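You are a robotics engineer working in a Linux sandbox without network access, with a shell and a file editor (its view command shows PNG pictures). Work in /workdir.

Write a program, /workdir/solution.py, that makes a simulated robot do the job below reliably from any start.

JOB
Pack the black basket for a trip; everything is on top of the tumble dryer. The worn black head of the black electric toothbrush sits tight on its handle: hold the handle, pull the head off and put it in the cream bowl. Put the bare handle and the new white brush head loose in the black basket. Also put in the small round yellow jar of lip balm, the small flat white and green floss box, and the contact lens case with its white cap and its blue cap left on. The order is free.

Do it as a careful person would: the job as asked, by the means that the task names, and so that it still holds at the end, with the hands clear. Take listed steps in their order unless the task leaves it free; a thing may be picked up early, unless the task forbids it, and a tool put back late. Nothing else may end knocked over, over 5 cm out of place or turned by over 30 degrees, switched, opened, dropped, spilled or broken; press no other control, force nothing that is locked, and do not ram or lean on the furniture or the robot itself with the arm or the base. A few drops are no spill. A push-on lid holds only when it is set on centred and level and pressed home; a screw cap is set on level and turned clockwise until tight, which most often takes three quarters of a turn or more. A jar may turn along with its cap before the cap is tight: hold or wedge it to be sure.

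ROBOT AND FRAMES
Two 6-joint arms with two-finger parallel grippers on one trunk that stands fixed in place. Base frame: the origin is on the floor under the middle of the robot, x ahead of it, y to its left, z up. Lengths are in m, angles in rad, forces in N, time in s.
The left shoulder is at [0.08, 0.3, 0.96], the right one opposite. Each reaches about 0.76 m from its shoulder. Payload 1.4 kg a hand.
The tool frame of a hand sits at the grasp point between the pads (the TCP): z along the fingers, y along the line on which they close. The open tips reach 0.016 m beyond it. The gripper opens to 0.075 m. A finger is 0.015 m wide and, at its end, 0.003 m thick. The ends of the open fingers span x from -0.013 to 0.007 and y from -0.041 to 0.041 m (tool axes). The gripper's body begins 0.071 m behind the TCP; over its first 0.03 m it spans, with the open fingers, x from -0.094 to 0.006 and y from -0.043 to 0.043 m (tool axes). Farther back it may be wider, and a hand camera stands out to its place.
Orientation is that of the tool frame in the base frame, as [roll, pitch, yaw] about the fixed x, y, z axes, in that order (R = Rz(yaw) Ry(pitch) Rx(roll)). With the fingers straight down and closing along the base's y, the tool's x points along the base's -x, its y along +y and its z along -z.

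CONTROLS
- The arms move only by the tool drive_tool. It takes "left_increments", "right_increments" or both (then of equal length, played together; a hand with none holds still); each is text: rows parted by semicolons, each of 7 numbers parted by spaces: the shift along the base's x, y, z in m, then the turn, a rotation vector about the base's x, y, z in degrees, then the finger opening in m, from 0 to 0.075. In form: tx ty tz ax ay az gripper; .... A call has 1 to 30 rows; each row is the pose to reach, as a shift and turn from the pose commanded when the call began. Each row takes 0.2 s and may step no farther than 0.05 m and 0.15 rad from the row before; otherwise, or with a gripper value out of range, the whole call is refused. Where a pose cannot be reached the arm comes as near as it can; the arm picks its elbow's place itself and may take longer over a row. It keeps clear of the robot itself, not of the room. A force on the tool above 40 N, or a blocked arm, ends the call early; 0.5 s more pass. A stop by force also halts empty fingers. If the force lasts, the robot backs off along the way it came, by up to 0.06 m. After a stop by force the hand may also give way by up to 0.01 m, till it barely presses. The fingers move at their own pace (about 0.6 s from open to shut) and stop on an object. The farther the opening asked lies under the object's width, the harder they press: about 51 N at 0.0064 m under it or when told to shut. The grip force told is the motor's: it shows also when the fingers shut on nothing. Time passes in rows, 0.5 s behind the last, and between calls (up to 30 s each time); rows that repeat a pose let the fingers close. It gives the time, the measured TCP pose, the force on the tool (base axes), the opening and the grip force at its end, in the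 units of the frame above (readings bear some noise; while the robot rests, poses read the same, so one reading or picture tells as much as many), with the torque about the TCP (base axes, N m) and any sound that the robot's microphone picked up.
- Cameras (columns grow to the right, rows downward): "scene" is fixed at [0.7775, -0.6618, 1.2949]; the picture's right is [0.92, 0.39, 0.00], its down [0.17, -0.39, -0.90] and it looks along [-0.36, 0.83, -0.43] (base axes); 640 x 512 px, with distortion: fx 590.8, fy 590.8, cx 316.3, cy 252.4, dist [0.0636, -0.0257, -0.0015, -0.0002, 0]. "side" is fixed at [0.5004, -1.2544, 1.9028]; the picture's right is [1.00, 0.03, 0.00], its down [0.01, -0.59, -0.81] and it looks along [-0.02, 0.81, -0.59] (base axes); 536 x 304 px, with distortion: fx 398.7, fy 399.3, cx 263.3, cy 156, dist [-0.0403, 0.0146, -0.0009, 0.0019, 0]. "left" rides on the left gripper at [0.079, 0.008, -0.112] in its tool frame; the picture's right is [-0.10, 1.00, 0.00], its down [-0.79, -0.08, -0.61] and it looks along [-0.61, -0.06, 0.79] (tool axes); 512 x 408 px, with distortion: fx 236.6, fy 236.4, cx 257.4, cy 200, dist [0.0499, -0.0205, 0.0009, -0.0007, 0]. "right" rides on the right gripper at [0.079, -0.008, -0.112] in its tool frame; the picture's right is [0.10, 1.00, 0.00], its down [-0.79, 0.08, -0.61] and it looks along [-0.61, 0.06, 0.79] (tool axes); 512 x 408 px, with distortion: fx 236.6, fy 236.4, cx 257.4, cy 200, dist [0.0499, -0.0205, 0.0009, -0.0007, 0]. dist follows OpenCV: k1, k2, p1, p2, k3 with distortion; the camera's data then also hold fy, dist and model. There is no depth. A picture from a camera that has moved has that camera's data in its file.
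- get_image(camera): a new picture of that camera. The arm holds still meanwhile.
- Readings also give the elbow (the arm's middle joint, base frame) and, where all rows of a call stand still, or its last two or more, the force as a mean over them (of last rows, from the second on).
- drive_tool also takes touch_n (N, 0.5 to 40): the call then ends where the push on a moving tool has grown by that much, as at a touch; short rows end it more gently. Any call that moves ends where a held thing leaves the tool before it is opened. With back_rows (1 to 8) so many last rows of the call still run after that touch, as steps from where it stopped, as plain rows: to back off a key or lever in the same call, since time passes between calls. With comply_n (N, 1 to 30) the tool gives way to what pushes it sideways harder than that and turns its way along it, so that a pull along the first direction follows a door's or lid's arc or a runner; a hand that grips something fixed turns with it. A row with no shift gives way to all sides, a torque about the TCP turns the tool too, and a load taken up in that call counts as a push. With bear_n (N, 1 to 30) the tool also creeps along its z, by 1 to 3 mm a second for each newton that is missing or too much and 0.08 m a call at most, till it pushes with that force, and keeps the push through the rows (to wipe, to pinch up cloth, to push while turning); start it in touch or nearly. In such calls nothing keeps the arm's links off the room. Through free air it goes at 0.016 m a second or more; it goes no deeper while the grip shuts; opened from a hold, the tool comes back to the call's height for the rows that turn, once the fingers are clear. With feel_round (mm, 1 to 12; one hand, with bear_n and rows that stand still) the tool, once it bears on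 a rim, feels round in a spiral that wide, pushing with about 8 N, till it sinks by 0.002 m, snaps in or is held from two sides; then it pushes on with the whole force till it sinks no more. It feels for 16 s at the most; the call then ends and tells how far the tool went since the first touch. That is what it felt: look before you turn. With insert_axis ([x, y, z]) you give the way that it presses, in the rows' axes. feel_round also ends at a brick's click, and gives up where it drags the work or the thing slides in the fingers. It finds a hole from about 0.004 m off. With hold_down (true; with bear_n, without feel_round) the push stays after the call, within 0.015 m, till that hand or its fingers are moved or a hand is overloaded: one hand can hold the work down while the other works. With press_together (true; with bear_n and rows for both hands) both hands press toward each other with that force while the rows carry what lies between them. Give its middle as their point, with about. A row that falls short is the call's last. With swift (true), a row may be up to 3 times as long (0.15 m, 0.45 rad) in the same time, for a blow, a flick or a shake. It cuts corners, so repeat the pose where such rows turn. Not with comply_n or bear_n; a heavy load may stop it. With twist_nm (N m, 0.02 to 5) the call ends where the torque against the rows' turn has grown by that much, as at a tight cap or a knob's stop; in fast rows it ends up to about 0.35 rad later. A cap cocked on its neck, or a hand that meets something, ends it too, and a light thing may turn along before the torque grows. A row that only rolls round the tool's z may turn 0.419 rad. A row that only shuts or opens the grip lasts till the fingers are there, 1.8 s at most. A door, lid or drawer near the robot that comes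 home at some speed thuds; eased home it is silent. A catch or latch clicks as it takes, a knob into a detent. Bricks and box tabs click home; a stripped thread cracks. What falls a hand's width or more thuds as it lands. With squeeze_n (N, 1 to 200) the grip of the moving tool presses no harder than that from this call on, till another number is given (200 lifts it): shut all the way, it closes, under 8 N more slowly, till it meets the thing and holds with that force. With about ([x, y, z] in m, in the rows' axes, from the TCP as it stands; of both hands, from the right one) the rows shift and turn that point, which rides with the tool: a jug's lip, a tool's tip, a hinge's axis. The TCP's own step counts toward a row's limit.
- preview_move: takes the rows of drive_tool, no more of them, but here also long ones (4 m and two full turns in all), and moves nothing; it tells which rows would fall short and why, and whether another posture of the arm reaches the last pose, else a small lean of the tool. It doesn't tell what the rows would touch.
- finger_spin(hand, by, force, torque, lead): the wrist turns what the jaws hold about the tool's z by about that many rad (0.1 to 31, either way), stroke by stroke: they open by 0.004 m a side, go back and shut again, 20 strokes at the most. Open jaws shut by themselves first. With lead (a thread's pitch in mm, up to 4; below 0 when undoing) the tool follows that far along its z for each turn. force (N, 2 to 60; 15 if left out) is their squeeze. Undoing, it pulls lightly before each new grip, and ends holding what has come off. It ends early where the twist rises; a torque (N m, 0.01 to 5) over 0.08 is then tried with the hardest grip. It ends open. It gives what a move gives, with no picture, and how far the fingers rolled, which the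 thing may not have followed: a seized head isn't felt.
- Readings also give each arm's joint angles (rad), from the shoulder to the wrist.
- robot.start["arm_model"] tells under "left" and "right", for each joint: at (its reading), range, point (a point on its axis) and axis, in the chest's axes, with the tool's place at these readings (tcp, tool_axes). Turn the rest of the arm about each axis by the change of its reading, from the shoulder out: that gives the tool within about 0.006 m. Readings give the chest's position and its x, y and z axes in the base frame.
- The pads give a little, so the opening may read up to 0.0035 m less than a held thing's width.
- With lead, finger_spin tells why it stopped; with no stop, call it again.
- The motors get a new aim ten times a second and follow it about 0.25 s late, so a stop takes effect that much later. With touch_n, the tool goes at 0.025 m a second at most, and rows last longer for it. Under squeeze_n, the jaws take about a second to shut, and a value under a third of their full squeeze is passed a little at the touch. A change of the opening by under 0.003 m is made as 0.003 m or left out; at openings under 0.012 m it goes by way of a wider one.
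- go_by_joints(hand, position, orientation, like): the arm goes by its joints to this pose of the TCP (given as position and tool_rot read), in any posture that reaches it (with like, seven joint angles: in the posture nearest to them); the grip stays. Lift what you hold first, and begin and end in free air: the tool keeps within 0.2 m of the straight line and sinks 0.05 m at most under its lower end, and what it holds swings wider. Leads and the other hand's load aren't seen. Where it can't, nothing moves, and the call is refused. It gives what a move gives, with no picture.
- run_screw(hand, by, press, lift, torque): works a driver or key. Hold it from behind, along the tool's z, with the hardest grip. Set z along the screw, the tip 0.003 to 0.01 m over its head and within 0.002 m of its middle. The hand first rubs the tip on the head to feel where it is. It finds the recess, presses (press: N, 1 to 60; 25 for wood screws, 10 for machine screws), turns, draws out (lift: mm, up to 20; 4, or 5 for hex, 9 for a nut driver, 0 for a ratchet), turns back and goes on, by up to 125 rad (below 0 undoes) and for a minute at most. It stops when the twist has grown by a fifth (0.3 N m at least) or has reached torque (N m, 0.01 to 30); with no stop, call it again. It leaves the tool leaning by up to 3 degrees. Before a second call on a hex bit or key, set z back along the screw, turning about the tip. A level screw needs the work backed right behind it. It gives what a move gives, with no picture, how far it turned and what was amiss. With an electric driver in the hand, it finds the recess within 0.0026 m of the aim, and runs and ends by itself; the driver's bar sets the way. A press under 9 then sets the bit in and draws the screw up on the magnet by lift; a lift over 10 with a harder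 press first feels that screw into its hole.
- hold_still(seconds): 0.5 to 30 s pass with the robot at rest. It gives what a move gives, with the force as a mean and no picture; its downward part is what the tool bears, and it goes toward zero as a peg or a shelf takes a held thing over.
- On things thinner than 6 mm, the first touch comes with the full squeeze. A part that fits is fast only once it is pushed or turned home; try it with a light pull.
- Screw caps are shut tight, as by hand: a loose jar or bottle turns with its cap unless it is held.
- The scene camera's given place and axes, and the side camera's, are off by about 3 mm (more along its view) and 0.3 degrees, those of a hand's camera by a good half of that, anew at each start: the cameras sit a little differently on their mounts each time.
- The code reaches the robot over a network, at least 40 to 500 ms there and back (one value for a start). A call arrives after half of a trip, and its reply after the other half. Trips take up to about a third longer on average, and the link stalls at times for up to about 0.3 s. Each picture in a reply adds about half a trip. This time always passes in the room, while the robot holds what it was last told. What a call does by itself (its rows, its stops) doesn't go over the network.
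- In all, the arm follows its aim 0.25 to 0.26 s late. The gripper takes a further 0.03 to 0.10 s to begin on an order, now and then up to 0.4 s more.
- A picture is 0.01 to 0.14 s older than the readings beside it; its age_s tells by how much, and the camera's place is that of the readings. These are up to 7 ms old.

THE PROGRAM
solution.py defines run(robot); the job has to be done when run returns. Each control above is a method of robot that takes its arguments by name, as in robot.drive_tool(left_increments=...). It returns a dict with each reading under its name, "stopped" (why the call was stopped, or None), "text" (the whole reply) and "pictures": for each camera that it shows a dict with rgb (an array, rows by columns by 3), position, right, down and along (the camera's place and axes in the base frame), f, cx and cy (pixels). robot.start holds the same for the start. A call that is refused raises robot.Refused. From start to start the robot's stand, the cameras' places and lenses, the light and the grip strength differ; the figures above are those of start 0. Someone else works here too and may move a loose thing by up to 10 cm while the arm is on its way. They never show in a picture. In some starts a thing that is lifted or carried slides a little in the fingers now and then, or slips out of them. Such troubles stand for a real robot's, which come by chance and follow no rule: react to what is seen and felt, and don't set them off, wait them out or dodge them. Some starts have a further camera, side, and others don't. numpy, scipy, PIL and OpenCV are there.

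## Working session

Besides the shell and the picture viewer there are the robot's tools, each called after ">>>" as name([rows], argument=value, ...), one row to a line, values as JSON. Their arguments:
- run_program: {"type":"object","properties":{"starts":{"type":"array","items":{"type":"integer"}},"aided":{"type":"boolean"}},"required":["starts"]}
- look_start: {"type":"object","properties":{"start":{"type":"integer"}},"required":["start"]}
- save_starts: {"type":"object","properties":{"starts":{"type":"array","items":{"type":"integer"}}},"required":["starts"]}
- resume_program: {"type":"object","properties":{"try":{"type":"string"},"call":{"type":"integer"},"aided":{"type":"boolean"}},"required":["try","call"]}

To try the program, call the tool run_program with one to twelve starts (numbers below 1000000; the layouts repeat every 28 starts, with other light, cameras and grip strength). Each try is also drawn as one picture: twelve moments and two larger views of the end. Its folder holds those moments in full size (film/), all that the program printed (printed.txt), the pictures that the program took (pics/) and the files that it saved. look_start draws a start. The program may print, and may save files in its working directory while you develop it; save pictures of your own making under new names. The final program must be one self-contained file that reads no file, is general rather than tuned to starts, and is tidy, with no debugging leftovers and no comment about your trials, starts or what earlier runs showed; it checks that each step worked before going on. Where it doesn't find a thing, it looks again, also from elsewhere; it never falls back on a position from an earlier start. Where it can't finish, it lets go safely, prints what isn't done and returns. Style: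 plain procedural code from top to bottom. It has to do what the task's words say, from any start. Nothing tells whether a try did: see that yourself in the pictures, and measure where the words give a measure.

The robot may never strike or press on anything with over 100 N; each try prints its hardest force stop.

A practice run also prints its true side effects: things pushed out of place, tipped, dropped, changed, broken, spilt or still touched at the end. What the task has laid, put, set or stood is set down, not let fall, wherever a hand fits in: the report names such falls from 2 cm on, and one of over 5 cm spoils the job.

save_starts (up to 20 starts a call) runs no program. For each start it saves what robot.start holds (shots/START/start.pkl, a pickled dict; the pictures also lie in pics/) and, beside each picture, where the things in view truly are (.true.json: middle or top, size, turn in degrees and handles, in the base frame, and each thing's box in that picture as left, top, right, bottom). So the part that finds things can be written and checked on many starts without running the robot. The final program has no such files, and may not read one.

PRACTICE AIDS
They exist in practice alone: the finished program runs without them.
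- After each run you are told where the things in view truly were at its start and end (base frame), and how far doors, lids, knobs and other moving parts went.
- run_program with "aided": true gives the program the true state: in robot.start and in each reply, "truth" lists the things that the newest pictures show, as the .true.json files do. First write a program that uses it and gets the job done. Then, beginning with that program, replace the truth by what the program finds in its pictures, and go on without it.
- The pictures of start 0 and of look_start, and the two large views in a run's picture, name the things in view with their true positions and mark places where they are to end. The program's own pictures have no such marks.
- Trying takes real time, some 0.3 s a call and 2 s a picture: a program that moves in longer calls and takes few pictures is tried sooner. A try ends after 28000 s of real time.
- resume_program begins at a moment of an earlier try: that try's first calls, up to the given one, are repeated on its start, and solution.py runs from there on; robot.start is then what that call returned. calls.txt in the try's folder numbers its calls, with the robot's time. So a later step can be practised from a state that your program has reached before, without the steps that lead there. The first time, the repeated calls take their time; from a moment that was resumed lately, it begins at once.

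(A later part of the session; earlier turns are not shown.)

```bash
cd /workdir && ls && ls runs | tail -20 && cat src/1_geometry.py
```

```text
dev
pics
runs
shots
solution.py
src
start0
003_start0
003_start2
004_start1
004_start3
004_start5
004_start6
005_start1
006_start1
007_start1
008_start0
009_start1
009_start2
009_start3
009_start4
010_start7
010_start8
010_start9
"""Pack the black basket and put the toothbrush's worn head in the cream bowl.

Things are found by fitting their outlines to the hand cameras' pictures. The
basket's outline also tells how far each arm's joints lie from their readings.
Poses are 4 x 4 matrices in the base frame; lengths are in m, angles in rad.
"""
import cv2
import numpy as np
from scipy.spatial import cKDTree
from scipy.spatial.transform import Rotation

HANDS = ("left", "right")
DEG = np.pi / 180
JOINTS = [0, 1, 3, 4, 5, 6]
APPLIANCE_HEIGHT = 0.85
WORK_X = (0.28, 0.82)
WORK_Y = (-0.42, 0.50)
FULL_OPEN = 0.075
ROW_STEP = 0.025
ROW_TURN = 0.12
FAR = 0.03
WALL = 0.003
FLOOR = 0.003
BLOCKED = 0.02
PULL = 0.16

# Where each thing goes, and the x and y aimed at in that vessel.
GOALS = {"floss": ("basket", -0.04, 0), "lip balm": ("basket", 0.058, 0.015), "lens case": ("basket", 0.01, 0),
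         "new head": ("basket", -0.02, 0.022), "worn head": ("bowl", 0, 0), "handle": ("basket", 0, -0.012)}
COLOURED = ("floss", "lip balm", "lens case")

state = {}


# ---------------------------------------------------------------- geometry

def shift(x=0.0, y=0.0, z=0.0):
    x, y, z = np.broadcast_arrays(x, y, z)
    pose = np.tile(np.eye(4), x.shape + (1, 1))
    pose[..., :3, 3] = np.stack([x, y, z], -1)
    return pose


def turn(axis, angle):
    angle = np.asarray(angle, float)
    i, j = {"x": (1, 2), "y": (2, 0), "z": (0, 1)}[axis]
    pose = np.tile(np.eye(4), angle.shape + (1, 1))
    pose[..., i, i] = pose[..., j, j] = np.cos(angle)
    pose[..., j, i] = np.sin(angle)
    pose[..., i, j] = -np.sin(angle)
    return pose


def twist(values):
    """The pose for a shift and a rotation vector."""
    values = np.asarray(values, float)
    pose = shift(values[..., 0], values[..., 1], values[..., 2])
    spins = Rotation.from_rotvec(values[..., 3:6].reshape(-1, 3).copy())
    pose[..., :3, :3] = spins.as_matrix().reshape(values.shape[:-1] + (3, 3))
    return pose


def difference(start, end):
    """Shift and rotation vector, in base axes, from one pose to another."""
    spin = Rotation.from_matrix(end[:3, :3] @ start[:3, :3].T).as_rotvec()
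    return np.r_[end[:3, 3] - start[:3, 3], spin]


def displaced(pose, values):
    """The pose shifted, and turned about its own origin, in base axes."""
    result = twist(values) @ pose
    result[..., :3, 3] = pose[..., :3, 3] + np.asarray(values)[..., :3]
    return result


def inv(pose):
    return np.linalg.inv(pose)


def moved(pose, points):
    return points @ np.swapaxes(pose[..., :3, :3], -1, -2) + pose[..., None, :3, 3]


def heading(pose):
    return np.arctan2(pose[..., 1, 0], pose[..., 0, 0])


def pointing(yaw, pitch, roll=0.0):
    """Fingers down, leaning ahead by pitch, rolled sideways, then turned by yaw."""
    return turn("z", yaw) @ turn("x", roll) @ turn("y", np.pi - np.asarray(pitch))


def combinations(*ranges):
    return [axis.ravel() for axis in np.meshgrid(*ranges, indexing="ij")]


def span(low, high, step):
    return np.arange(low, high + step / 2, step)


# ---------------------------------------------------------------- the things

def slab(half_length, half_width, corner, z, x=0.0):
    """Points round a level rectangle with rounded corners."""
    points = []
    for quarter, (sx, sy) in enumerate([(1, 1), (-1, 1), (-1, -1), (1, -1)]):
        for angle in (quarter + np.linspace(0, 1, 7)) * np.pi / 2:
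            points.append([x + sx * (half_length - corner) + corner * np.cos(angle),
                           sy * (half_width - corner) + corner * np.sin(angle), z])
    return np.array(points)


def upright(profile, x=0.0):
    """Points of a round upright body, from pairs of height and radius."""
    return np.concatenate([slab(radius, radius, radius, z, x) for z, radius in profile])


def lying(profile, z, x=0.0):
    """Points of a round body that lies along x, from pairs of place and radius."""
    return upright(profile)[:, [2, 0, 1]] + [x, 0, z]


def patch(start, end, half_width, z):
    """A grid of points on a level rectangle."""
    return np.transpose(combinations(np.linspace(start, end, 8), np.linspace(-half_width, half_width, 9), [z]))


def in_layers(lower, upper, count):
    return np.concatenate([lower + share * (upper - lower) for share in np.linspace(0, 1, count)])


HANDLE_AXIS = 0.015
HEAD_AXIS = 0.006
HEAD_ON_HANDLE = -0.116
HANDLE = [(-0.075, 0.0056), (-0.0706, 0.0118), (-0.045, 0.0137), (-0.01, 0.0135), (0.02, 0.0131),
          (0.0724, 0.012), (0.0754, 0.009)]
STEM = [(-0.029, 0.0031), (-0.005, 0.0041), (0.018, 0.005), (0.041, 0.006)]
TIP = [(-0.040, 0.002), (-0.038, 0.0047), (-0.034, 0.006), (-0.030, 0.0047), (-0.028, 0.002)]

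# parts: convex bodies with their colours; anchor: a point in the part that the colour mark
# picks out; size: half length, half width, corner radius, height, taper; period: the turn
# after which the thing looks the same; grips: place along x, the hand's yaw and its
# leeway in degrees, the width between the fingers and the best pitch in degrees.
THINGS = {
    "basket": dict(
        parts=[("black", in_layers(slab(0.0847, 0.040, 0.003, 0), slab(0.0943, 0.049, 0.005, 0.09), 2))],
        mark="jet", anchor=(0, 0, 0.045), size=(0.0945, 0.0495, 0.006, 0.09, 0.0095), period=180),
    "bowl": dict(
        parts=[("cream", upright([(0, 0.032), (0.022, 0.0423), (0.046, 0.0478)]))],
        signs=[("cream", patch(-0.025, 0.025, 0.025, 0.046), 0.65)], least=[0.6],
        mark="cream", anchor=(0, 0, 0.03), size=(0.048, 0.048, 0.048, 0.046, 0.014), period=0),
    "mug": dict(
        parts=[("teal", upright([(0, 0.0302), (0.096, 0.0338)]))],
        mark="teal", anchor=(0, 0, 0.05), size=(0.036, 0.036, 0.036, 0.097, 0), period=0),
    "lip balm": dict(
        parts=[("yellow", upright([(0.001, 0.0175), (0.026, 0.0175)]))],
        mark="yellow", anchor=(0, 0, 0.014), size=(0.018, 0.018, 0.018, 0.026, 0), period=0,
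        grips=[(0.0, 0, 180, 0.036, 25)]),
    "lens case": dict(
        parts=[("blue", upright([(0.005, 0.015), (0.016, 0.015)], 0.016)),
               ("white", upright([(0.011, 0.015), (0.016, 0.015)], -0.016))],
        least=[0.65, 0.5], mark="blue", anchor=(0.016, 0, 0.014), size=(0.031, 0.015, 0.015, 0.016, 0), period=360,
        grips=[(0.0, 0, 0, 0.028, 20), (0.0, 180, 0, 0.028, 20)]),
    "floss": dict(
        parts=[("green", np.concatenate([slab(0.004, 0.0205, 0.002, 0.0145, 0.0195),
                                         slab(0.002, 0.021, 0.002, 0.003, 0.023)])),
               ("white", slab(0.0195, 0.0195, 0.004, 0.015, -0.004))],
        signs=[("print", patch(0.003, 0.010, 0.012, 0.016), 0.0)], least=[0.65, 0.0],
        mark="green", anchor=(0.021, 0, 0.014), size=(0.025, 0.021, 0.004, 0.016, 0), period=360,
        grips=[(-0.005, 0, 0, 0.042, 20), (0.0, 180, 0, 0.042, 20),
               (0.0, 90, 0, 0.05, 20), (0.0, -90, 0, 0.05, 20)]),
    "new head": dict(
        parts=[("white", lying([(place, radius - 0.001) for place, radius in STEM], HEAD_AXIS + 0.001, -0.005))],
        signs=[("mint", patch(-0.041, -0.027, 0.012, HEAD_AXIS), 0.06),
               ("pale", patch(-0.03, 0.025, 0.011, HEAD_AXIS), 0.8)], least=[0.68],
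        mark="mint", anchor=(-0.034, 0, HEAD_AXIS), size=(0.041, 0.008, 0.006, 0.013, 0), period=360,
        grips=[(0.008, 0, 0, 0.0095, 20), (0.008, 180, 0, 0.0095, 20)]),
    "worn head": dict(
        parts=[("black", lying(STEM, HEAD_AXIS)), ("black", lying(TIP, HEAD_AXIS))],
        mark="black", anchor=(0.02, 0, HEAD_AXIS), size=(0.041, 0.008, 0.006, 0.013, 0), period=360,
        grips=[(0.008, 0, 0, 0.0095, 20), (0.008, 180, 0, 0.0095, 20)]),
    "handle": dict(
        parts=[("black", lying(HANDLE, HANDLE_AXIS))],
        mark="black", anchor=(0, 0, HANDLE_AXIS), size=(0.076, 0.014, 0.006, 0.028, 0), period=360,
        grips=[(0.005, 180, 0, 0.027, 20), (-0.005, 0, 0, 0.027, 20)]),
    "toothbrush": dict(
        parts=[("black", lying(HANDLE, HANDLE_AXIS)),
               ("dark", lying(STEM, HANDLE_AXIS, HEAD_ON_HANDLE)),
               ("dark", lying(TIP, HANDLE_AXIS, HEAD_ON_HANDLE))],
        mark="black", anchor=(-0.04, 0, HANDLE_AXIS), size=(0.117, 0.014, 0.006, 0.028, 0), middle=-0.041,
        period=360, grips=[(-0.005, 0, 0, 0.027, 27), (0.005, 180, 0, 0.027, 22)]),
}
# For the pull, the left hand has the toothbrush's head and the right hand its handle.
PULL_GRIPS = {"left": (-0.106, 0, 0, 0.01, 33), "right": (0.005, 180, 0, 0.027, 22)}


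# ---------------------------------------------------------------- the arms

def forward(hand, angles):
    """The tool's pose at these joint angles."""
    model = state["arms"][hand]
    pose = state["chest"]
    for joint, angle in zip(JOINTS, np.moveaxis(angles, -1, 0)):
        axis, point = np.array(model["axis"][joint]), np.array(model["point"][joint])
        spin = np.multiply.outer(angle - model["at"][joint], np.r_[0, 0, 0, axis / np.linalg.norm(axis)])
        pose = pose @ twist(spin + np.r_[point, 0, 0, 0]) @ shift(*-point)
    tool = shift(*model["tcp"])
    tool[:3, :3] = Rotation.from_matrix(np.transpose(model["tool_axes"])).as_matrix()
    return pose @ tool


def posture(hand, poses):
    """Heading, shoulder, elbow and wrist angles of the linkage, and its stretch (1 is straight)."""
    model = state["arms"][hand]
    point, axis = np.array(model["point"]), np.array(model["axis"])
    upper, fore = np.linalg.norm(point[3] - point[1]), np.linalg.norm(point[4] - point[3])
    crossing = point[6] + axis[6] * ((point[5] - point[6]) @ axis[6])
    local = inv(state["chest"]) @ poses
    wrist = moved(local, (np.array(model["tool_axes"]) @ (crossing - model["tcp"]))[None])[..., 0, :]
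    yaw = np.arctan2(wrist[..., 1] - point[0, 1], wrist[..., 0] - point[0, 0])
    axes = turn("z", -yaw) @ local
    lean = np.arctan2(axes[..., 0, 2], -axes[..., 2, 2])
    side = np.arcsin(np.clip(axes[..., 1, 2], -1, 1))
    rest = turn("x", -side) @ turn("y", lean) @ axes
    roll = np.arctan2(-rest[..., 0, 1], rest[..., 1, 1])
    link = np.linalg.norm(crossing - point[4])
    out = (np.linalg.norm(wrist[..., :2] - point[0, :2], axis=-1)
           - np.linalg.norm(point[1, :2] - point[0, :2]) - link * np.sin(lean))
    up = wrist[..., 2] - point[1, 2] + link * np.cos(lean)
    reach = np.hypot(out, up)
    elbow = np.arccos(np.clip((reach ** 2 - upper ** 2 - fore ** 2) / (2 * upper * fore), -1, 1))
    shoulder = np.arctan2(out, up) - np.arctan2(fore * np.sin(elbow), upper + fore * np.cos(elbow))
    angles = np.stack([yaw, shoulder, elbow, np.pi - lean - shoulder - elbow, side, roll], -1)
    return angles, reach / (upper + fore)


def inverse(hand, poses):
    """Joint angles for tool poses, and how much room the arm has left there (below 0: none)."""
    model = state["arms"][hand]
    axis, limits = np.array(model["axis"]), np.array(model["range"])[JOINTS]
    home = np.array(model["at"])[JOINTS]
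    signs = np.sign([axis[0, 2], axis[1, 1], axis[3, 1], axis[4, 1], axis[5, 0], axis[6, 2]])
    linkage, stretch = posture(hand, poses)
    angles = home + signs * (linkage - posture(hand, forward(hand, home))[0])
    read = angles - joint_errors(hand)
    room = np.minimum(read - limits[:, 0], limits[:, 1] - read).min(-1) - 0.06
    return angles, np.minimum(room, (0.982 - stretch) * 5)


def arm_slice(hand):
    return slice(0, 6) if hand == "left" else slice(6, 12)


def joint_errors(hand):
    return state["estimate"][arm_slice(hand)]


def read_pose(hand):
    pose = shift(*state["reading"][hand + "_position"])
    pose[:3, :3] = Rotation.from_euler("xyz", state["reading"][hand + "_tool_rot"]).as_matrix()
    return pose


def read_angles(hand):
    return np.array(state["reading"][hand + "_joint angles"])[JOINTS]


def correction(hand, angles, errors):
    """Takes a pose that rides on the hand from where it is read to where it is."""
    return forward(hand, angles + errors) @ inv(forward(hand, angles))


def tool_pose(hand):
    return correction(hand, read_angles(hand), joint_errors(hand)) @ read_pose(hand)


def finger_gap(hand):
    return state["reading"][hand + "_finger_gap"]


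def top():
    """Height of the dryer's top."""
    return state["estimate"][12]


def on_top(x, y, yaw):
    return shift(x, y, top()) @ turn("z", yaw)


def begin(robot):
    """Sets up what is known at the start.

    The estimate holds six joint errors for each arm, the top's height and the basket's x, y and yaw.
    """
    start = robot.start
    chest = shift(*start["chest position"])
    chest[:3, :3] = np.transpose(start["chest axes"])
    state.clear()
    state.update(robot=robot, reading=start, arms=start["arm_model"], chest=chest,
                 estimate=np.r_[np.zeros(12), APPLIANCE_HEIGHT, 0, 0, 0],
                 spread=np.diag(np.r_[np.zeros(12), 0.004, 1, 1, 1] ** 2),
                 places={}, held={}, packed={}, commanded={}, gaps={}, widths={}, taken_at={}, lost={},
                 resting=["mug", "bowl", "lip balm", "floss", "lens case", "toothbrush", "new head"])
    for hand in HANDS:
        angles = read_angles(hand)
        tool = forward(hand, angles)
        lever = np.transpose([difference(tool, forward(hand, angles + 1e-4 * unit))[:3] / 1e-4
                              for unit in np.eye(6)])
        certainty = np.eye(6) / (3.5 * DEG) ** 2 + lever.T @ lever / 0.004 ** 2
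        state["spread"][arm_slice(hand), arm_slice(hand)] = inv(certainty)
        state["commanded"][hand] = read_pose(hand)
        state["gaps"][hand] = FULL_OPEN
```

```bash
cd /workdir && cat src/2_vision.py
```

```text
# ---------------------------------------------------------------- seeing

FINGER_TIP = np.array([(0.009, 0, 0.013), (0.009, 0.002, 0.013), (-0.001, 0, 0.013),
                       (0.009, 0.008, -0.019), (-0.03, 0, -0.019), (0.009, 0, -0.019)])
FINGER_ROOT = np.array([(0.009, 0.008, -0.019), (-0.03, 0, -0.019), (0.009, 0, -0.019),
                        (0.009, 0.024, -0.053), (0.008, 0.024, -0.072), (0.008, 0, -0.072),
                        (-0.06, 0, -0.045), (-0.06, 0.024, -0.075)])
PALM = np.array(combinations([-0.094, 0.009], [-0.05, 0.05], [-0.064, -0.13])).T
WRIST = np.array(combinations([-0.13, -0.01], [-0.04, 0.04], [-0.1, -0.28])).T
STALK = np.array(combinations([-0.02, 0.097], [-0.02, 0.02], [-0.095, -0.13])).T


def hand_bodies(gap):
    fingers = [(body + [0, gap / 2, 0]) * [1, side, 1] for body in (FINGER_TIP, FINGER_ROOT) for side in (-1, 1)]
    return fingers + [PALM]


def pixels(view, points):
    """Where points, given in the camera's frame, lie in the picture."""
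    lens = view["lens"]
    k1, k2, p1, p2, k3 = lens["dist"]
    depth = np.maximum(points[..., 2], 1e-3)
    x, y = np.clip(points[..., 0] / depth, -6, 6), np.clip(points[..., 1] / depth, -6, 6)
    r2 = np.minimum(x * x + y * y, 2.2)
    radial = 1 + r2 * (k1 + r2 * (k2 + r2 * k3))
    return np.stack([lens["f"] * (x * radial + 2 * p1 * x * y + p2 * (r2 + 2 * x * x)) + lens["cx"],
                     lens["fy"] * (y * radial + p1 * (r2 + 2 * y * y) + 2 * p2 * x * y) + lens["cy"]], -1)


def ahead(points):
    """The corners of a convex body, cut off just before the camera."""
    front, back = points[points[:, 2] >= 0.02], points[points[:, 2] < 0.02]
    share = (front[:, None, 2:] - 0.02) / (front[:, None, 2:] - back[None, :, 2:])
    return np.concatenate([front, (front[:, None] + share * (back[None] - front[:, None])).reshape(-1, 3)])


def footprint(view, bodies, pose, margin):
    """The pixels that convex bodies at this pose cover."""
    mask = np.zeros(view["shape"], np.uint8)
    for body in bodies:
        points = ahead(moved(inv(view["camera"]) @ pose, body))
        if len(points) > 2:
            corners = np.round(pixels(view, points)).astype(np.int32)
            cv2.fillConvexPoly(mask, cv2.convexHull(corners), 1)
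    return cv2.dilate(mask, cv2.getStructuringElement(cv2.MORPH_ELLIPSE, (2 * margin + 1,) * 2)) > 0


def sample(image, spots):
    """Values of a picture between its pixels; NaN outside it."""
    flat = spots.reshape(-1, 2).astype(np.float32)
    padded = np.pad(flat, ((0, 1024 - len(flat) % 1024), (0, 0))).reshape(-1, 1024, 2)
    values = cv2.remap(image, padded, None, cv2.INTER_LINEAR, borderValue=np.nan)
    return values.ravel()[:len(flat)].reshape(spots.shape[:-1])


def make_view(camera, picture):
    """Turns a picture into colour maps that do not depend on the light, with the hands masked out."""
    read = shift(*picture["position"])
    read[:3, :3] = Rotation.from_matrix(np.transpose([picture[key] for key in ("right", "down", "along")])).as_matrix()
    rgb = cv2.GaussianBlur(np.asarray(picture["rgb"], np.float32), (0, 0), 0.7)
    view = dict(name=camera, seen=[], lens=picture, shape=rgb.shape[:2], read=read, camera=read)
    if camera in HANDS:
        view["camera"] = correction(camera, read_angles(camera), joint_errors(camera)) @ read
    hidden = np.zeros(view["shape"], bool)
    for hand in HANDS:
        bodies = hand_bodies(finger_gap(hand)) + ([] if hand == camera else [WRIST, STALK])
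        hidden |= footprint(view, bodies, tool_pose(hand), 4 if hand == camera else 7)
    grey = rgb.mean(2)
    white = np.percentile(grey[~hidden], 80)
    surface = rgb[~hidden & (grey > 0.55 * white) & (rgb.max(2) < 248)]
    tint = np.median(surface / surface.mean(1, keepdims=True), 0) if len(surface) > 200 else np.ones(3)
    red, green, blue = np.moveaxis(rgb / tint.astype(np.float32), 2, 0)
    level = 0.5 * cv2.GaussianBlur(grey, (0, 0), 4) + 0.2 * white
    light = grey / white
    view["colours"] = dict(
        black=-np.log(np.minimum(light, 0.7) + 0.05) / 0.5,
        white=np.log(np.maximum(light, 0.15)) / 0.05,
        yellow=(red - blue) / level / 0.25,
        blue=(blue - red) / level / 0.25,
        green=(green - red) / level / 0.12,
        teal=((green + blue) / 2 - red) / level / 0.07,
        cream=cv2.GaussianBlur(red - blue, (0, 0), 0.8) / level / 0.045)
    view["colours"]["dark"] = view["colours"]["black"]
    smooth = cv2.GaussianBlur(rgb / tint.astype(np.float32), (0, 0), 0.8)
    red, green, blue = np.moveaxis(smooth / (smooth.mean(2, keepdims=True) + 0.05 * white), 2, 0)
    view["marks"] = dict(
        jet=light < 0.26,
        black=light < 0.45,
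        yellow=(red - blue > 0.4) & (green - blue > 0.2),
        blue=(blue - red > 0.6) & (blue - green > 0.35),
        green=(green - red > 0.25) & (green > blue - 0.03),
        teal=(green - red > 0.1) & (blue - red > 0.1) & (np.abs(blue - green) < 0.15),
        mint=(green - red > 0.07) & (green - blue > 0.03) & (light > 0.25),
        print=(green - red > 0.035) & (light > 0.25),
        pale=light > 0.3,
        cream=(red - blue > 0.06) & (red - blue < 0.45) & (light > 0.3))
    view["light"] = light
    view["hidden"] = hidden
    return view


def colour_maps(view, name, hidden):
    return {colour: np.where(hidden, np.nan, view["colours"][colour]).astype(np.float32)
            for colour, _ in THINGS[name]["parts"]}


def outline(view, name, relative, spacing):
    """Points along a thing's outline (in its own frame), with outward normals in the picture and colours."""
    hulls = []
    for colour, body in THINGS[name]["parts"]:
        points = ahead(moved(relative, body))
        if len(points) > 2:
            flat = points[:, :2] / points[:, 2:] * view["lens"]["f"]
            order = cv2.convexHull(flat.astype(np.float32), returnPoints=False)[:, 0]
            edges = np.roll(flat[order], -1, 0) - flat[order]
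            lengths = np.linalg.norm(edges, axis=1) + 1e-9
            hulls.append((colour, points[order], flat[order], lengths, edges[:, ::-1] * [1, -1] / lengths[:, None]))
    spots, normals, colours = [np.zeros((0, 3))], [np.zeros((0, 2))], []
    for index, (colour, points, flat, lengths, outward) in enumerate(hulls):
        ends = np.r_[0, np.cumsum(lengths)]
        along = np.arange(spacing / 2, ends[-1], spacing)
        edge = np.searchsorted(ends, along) - 1
        share = ((along - ends[edge]) / lengths[edge])[:, None]
        first, second = points[edge], np.roll(points, -1, 0)[edge]
        share = share / second[:, 2:] / (share / second[:, 2:] + (1 - share) / first[:, 2:])
        spot = first + share * (second - first)
        seen = spot[:, :2] / spot[:, 2:] * view["lens"]["f"]
        keep = np.abs(seen).max(1) < 0.8 * view["shape"][1]
        for other, (_, _, corners, _, sides) in enumerate(hulls):
            if other != index:
                keep &= (seen @ sides.T - (corners * sides).sum(1)).max(1) > 1
        spots.append(spot[keep])
        normals.append(outward[edge][keep])
        colours += [colour] * keep.sum()
    return moved(inv(relative), np.concatenate(spots)), np.concatenate(normals), np.array(colours, str)


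def match_edges(view, maps, name, relative, reach):
    """For each outline point, the strongest edge of its colour within reach pixels (NaN if none)."""
    points, normals, colours = outline(view, name, relative, 3)
    spots = pixels(view, moved(relative, points))
    steps = span(-reach - 1.5, reach + 1.5, 0.5)
    profiles = np.full((len(points), len(steps)), np.nan)
    for colour, image in maps.items():
        mine = colours == colour
        profiles[mine] = sample(image, spots[mine, None] + normals[mine, None] * steps[:, None])
    drops = profiles[:, :-4] - profiles[:, 4:]
    if name == "bowl":
        shading = sample(view["colours"]["white"], spots[:, None] + normals[:, None] * steps[:, None])
        drops += 0.4 * np.minimum(np.abs(shading[:, :-4] - shading[:, 4:]), 2.5)
    visible = np.isfinite(drops[:, drops.shape[1] // 2])
    drops = np.nan_to_num(drops, nan=-1)
    peaks = (drops[:, 1:-1] >= drops[:, :-2]) & (drops[:, 1:-1] >= drops[:, 2:]) & (drops[:, 2:] > 0) & (drops[:, :-2] > 0)
    nearness = 1 - 0.4 * np.abs(steps[3:-3]) / reach
    best = (drops[:, 1:-1] * peaks * nearness).argmax(1)
    before, peak, after = (drops[np.arange(len(best)), best + k] for k in range(3))
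    offset = steps[3:-3][best] + 0.25 * (before - after) / np.minimum(before - 2 * peak + after, -1e-6)
    offset[~visible | (peak < 0.35) | ~peaks[np.arange(len(best)), best]] = np.nan
    return points, normals, colours, spots + normals * offset[:, None], visible


def fit_outline(view, maps, name, relative_of, prior, spread, start, reaches):
    """Fits the values that relative_of turns into the thing's pose in the camera's frame.

    Gives the values, their spread and, for each colour, the share of the visible outline that lies on
    edges and the share of the outline that is visible. One more value takes up the swelling by blur.
    """
    prior, values = np.r_[prior, 0.3], np.r_[start, 0.3]
    certainty = np.diag(np.r_[np.zeros(len(start)), 1 / 0.5 ** 2])
    certainty[:-1, :-1] = inv(spread)
    for reach in reaches:
        points, normals, colours, edges, visible = match_edges(view, maps, name, relative_of(values[:-1]), reach)
        found = np.isfinite(edges[:, 0])

        def misses(guess):
            spots = pixels(view, moved(relative_of(guess[:-1]), points[found]))
            return ((spots - edges[found]) * normals[found]).sum(1) - guess[-1]

        miss = misses(values)
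        slopes = np.transpose([(misses(values + 1e-5 * unit) - miss) / 1e-5 for unit in np.eye(len(values))])
        for _ in range(4):
            weights = np.where(colours[found] == "white", 0.1, 0.3) / (1 + (miss / max(0.8, reach / 3)) ** 2)
            normal = slopes.T @ (weights[:, None] * slopes) + certainty
            step = np.linalg.solve(normal, slopes.T @ (weights * miss) + certainty @ (values - prior))
            values, miss = values - step, miss - slopes @ step
    good = np.zeros(len(found), bool)
    good[found] = np.abs(miss) < np.where(np.isin(colours[found], ["white", "cream"]), 2.5, 1.6)
    parts = [colours == colour for colour in maps]
    quality = np.array([good[part].sum() / max(6, visible[part].sum()) for part in parts])
    shown = np.array([visible[part].sum() / max(1, part.sum()) for part in parts])
    return values[:-1], inv(normal)[:-1, :-1], quality, shown


def signs_of(view, name, relative, hidden, unseen):
    """For each of a thing's signs, how far the share of its patch that shows it lies over the least share."""
    shares = []
    for mark, points, least in THINGS[name].get("signs", []):
        image = np.where(hidden, np.nan, view["marks"][mark]).astype(np.float32)
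        values = sample(image, pixels(view, moved(relative, points)))
        values = values[np.isfinite(values)]
        shares.append(values.mean() - least if len(values) > len(points) / 2 else unseen)
    return np.array(shares + [0])


def sight_range(name):
    return 0.55 if THINGS[name]["size"][3] > 0.04 else 0.4


def guesses(view, maps, name, hidden, near):
    """The most likely x, y and yaw of a thing that rests on the top, best first."""
    thing = THINGS[name]
    step = 0.008 if thing["size"][3] > 0.04 else 0.003
    anchor = np.array(thing["anchor"], float)
    xs, ys = span(*WORK_X, step), span(*WORK_Y, step)
    grid = np.transpose(combinations(xs, ys, [top() + anchor[2]]))
    taken = hidden.copy()
    for other, pose in state["places"].items():
        if other in view["seen"] and other != name:
            taken |= footprint(view, [thing_points(other)], pose, 5)
    mark = (view["marks"][thing["mark"]] & ~taken).astype(np.float32)
    seeds = sample(mark, pixels(view, moved(inv(view["camera"]), grid))) > 0.5
    if thing["mark"] == "mint":
        seeds = cv2.dilate(seeds.reshape(len(xs), -1).astype(np.uint8), np.ones((5, 5), np.uint8)).ravel() > 0
    if near is not None:
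        seeds &= np.linalg.norm(grid - moved(near, anchor[None]), axis=1) < 0.03
    grid = grid[seeds & (np.linalg.norm(grid - view["camera"][:3, 3], axis=1) < sight_range(name))]
    cells = np.unique(np.floor(grid[:, :2] / 0.06), axis=0, return_inverse=True)[1].ravel()
    yaws = np.arange(0, max(thing["period"], 1), 20) * DEG
    if near is not None and thing["period"] and thing["size"][0] > 0.05:
        yaws = heading(near) + np.array([-20, 0, 20]) * DEG
    fine = np.array([-8, -4, 0, 4, 8] if thing["period"] else [0]) * DEG
    weights = {colour: 0.4 if colour == "white" else 1 for colour in maps}
    results = []
    for cell in np.unique(cells):
        spots = grid[cells == cell]
        for yaw in yaws:
            relative = inv(view["camera"]) @ shift(*spots.mean(0)) @ turn("z", yaw) @ shift(*-anchor)
            extent = view["lens"]["f"] * thing["size"][0] / max(relative[2, 3], 0.05)
            points, normals, colours = outline(view, name, relative, max(extent / 9, 2))
            if len(points) < 12:
                continue
            outward = np.c_[normals, np.zeros(len(normals))] @ relative[:3, :3] * step
            x, spin = combinations(np.arange(len(spots)), yaw + fine)
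            poses = shift(*spots[x].T) @ turn("z", spin) @ shift(*-anchor)
            relatives = (inv(view["camera"]) @ poses).astype(np.float32)
            scores = 0
            for colour, image in maps.items():
                mine = colours == colour
                inner, outer = (sample(image, pixels(view, moved(relatives, probes.astype(np.float32))))
                                for probes in (points[mine] - outward[mine], points[mine] + outward[mine]))
                contrast = np.nan_to_num(np.clip(inner - outer, -1, 1), nan=0.2).sum(1) / max(mine.sum(), 1)
                scores = scores + contrast * weights[colour]
            best = scores.argmax()
            results.append((scores[best] / sum(weights.values()), *poses[best, :2, 3], spin[best]))
    chosen = []
    for score, *place in sorted(results, reverse=True):
        distinct = all(np.abs(np.subtract(place, other) / [0.01, 0.01, 0.3]).max() > 1 for other in chosen)
        if score > 0.25 and distinct and len(chosen) < 6:
            chosen.append(np.array(place))
    return chosen


def out_of_sight(view, name):
    """Pixels that tell nothing about a thing on the top: the hands, their loads and the vessels."""
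    hidden = view["hidden"].copy()
    for hand, (load, pose) in state["held"].items():
        hidden |= footprint(view, [body for _, body in THINGS[load]["parts"]], tool_pose(hand) @ pose, 8)
    if name != "basket" and "basket" in state["places"]:
        hidden |= footprint(view, [THINGS["basket"]["parts"][0][1]], state["places"]["basket"], 3)
    if name in ("worn head", "new head") and "worn head" in state["packed"]:
        hidden |= footprint(view, [upright([(0, 0.035), (0.046, 0.055), (0.065, 0.055)])], state["places"]["bowl"], 3)
    return hidden


def in_sight(view, name, pose):
    """The share of a thing at this pose that the picture would show."""
    points = moved(inv(view["camera"]) @ pose, thing_points(name))
    if points[:, 2].min() < 0.03 or np.linalg.norm(points.mean(0)) > sight_range(name):
        return 0.0
    return np.mean(sample((~out_of_sight(view, name)).astype(np.float32), pixels(view, points)) > 0.5)


def spot(view, name, near=None):
    """The pose of a thing that rests on the top, or None if this picture does not show it there."""
    hidden = out_of_sight(view, name)
    maps = colour_maps(view, name, hidden)
    to_camera = inv(view["camera"])
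    spread = np.diag([0.006, 0.006, 0.15 if THINGS[name]["period"] else 1e-3]) ** 2
    starts = guesses(view, maps, name, hidden, near)
    if near is not None:
        starts.insert(0, np.r_[near[:2, 3], heading(near)])
    least = THINGS[name].get("least", 0.65)
    best, best_score = None, 0
    for start in starts:
        place, _, quality, visible = fit_outline(view, maps, name, lambda values: to_camera @ on_top(*values),
                                                 start, spread, start, (7, 5, 4, 3, 3))
        signs = signs_of(view, name, to_camera @ on_top(*place), hidden, -1 if near is None else 0)
        score = (quality * (0.7 + 0.3 * visible)).mean() + 0.5 * np.minimum(signs, 0.4).sum()
        state.setdefault("trace", []).append((name, place, quality, visible, signs, score))  #D
        shown = visible.min() > 0.55 if near is None else visible[0] > 0.25 and visible.min() > 0.1
        sound = shown and (quality >= least).all() and signs.min() >= 0
        if sound and score > best_score + 0.02:
            best, best_score = on_top(*place), score
    return best


def shows_inside(view, name):
    """Whether a thing's colour shows in the opening of its vessel, where that colour tells it apart."""
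    if name not in COLOURED + ("worn head",) or GOALS[name][0] not in view["seen"]:
        return False
    vessel = GOALS[name][0]
    length, width, corner, height, _ = THINGS[vessel]["size"]
    rim = slab(length - 0.006, width - 0.006, max(corner - 0.006, 0), height)
    opening = footprint(view, [rim], state["places"][vessel], 0) & ~view["hidden"]
    return (view["marks"]["jet" if name == "worn head" else THINGS[name]["mark"]] & opening).sum() >= 12


def sight_basket(view):
    """Updates the basket's place and the joint errors from the basket's outline; tells if it showed."""
    hand = view["name"]
    hidden = out_of_sight(view, "basket")
    maps = colour_maps(view, "basket", hidden)
    angles, tool = read_angles(hand), read_pose(hand)
    lens_on_tool = inv(tool) @ view["read"]

    def relative_of(values):
        camera = correction(hand, angles, values[arm_slice(hand)]) @ tool @ twist(values[16:]) @ lens_on_tool
        return inv(camera) @ shift(*values[13:15], values[12]) @ turn("z", values[15])

    def attempt(place, loose, reaches):
        prior = np.r_[state["estimate"][:13], place, np.zeros(6)]
        spread = np.diag(np.r_[np.zeros(16), [0.0013] * 3, [0.004] * 3] ** 2)
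        spread[:16, :16] = state["spread"] + np.diag(np.r_[[0.0015] * 12, 0, 0.0007, 0.0007, 0.004] ** 2)
        if loose:
            spread[13:16, :] = spread[:, 13:16] = 0
            spread[13:16, 13:16] = np.diag([0.05, 0.05, 0.5]) ** 2
        values, after, [quality], [visible] = fit_outline(view, maps, "basket", relative_of, prior, spread, prior, reaches)
        surprise = (values - prior) @ np.linalg.solve(spread, values - prior)
        state.setdefault("trace", []).append(("basket", values[13:16], quality, visible, surprise, loose))  #D
        if quality < 0.65 or visible < (0.4 if loose else 0.25) or surprise > 35:
            return False
        state["estimate"], state["spread"] = values[:16], after[:16, :16]
        state["places"]["basket"] = on_top(*values[13:16])
        view["camera"] = correction(hand, angles, joint_errors(hand)) @ view["read"]
        return True

    unsure = np.sqrt(np.trace(state["spread"][arm_slice(hand), arm_slice(hand)])) > 4.5 * DEG
    wide = (24, 16, 12, 8, 5, 3, 3)
    if "basket" in state["places"]:
        if any(attempt(state["estimate"][13:], False, wide[first:]) for first in ([0] if unsure else [3, 1])):
            return True
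    return any(attempt(place, True, wide) for place in guesses(view, maps, "basket", hidden, None)[:2])
```

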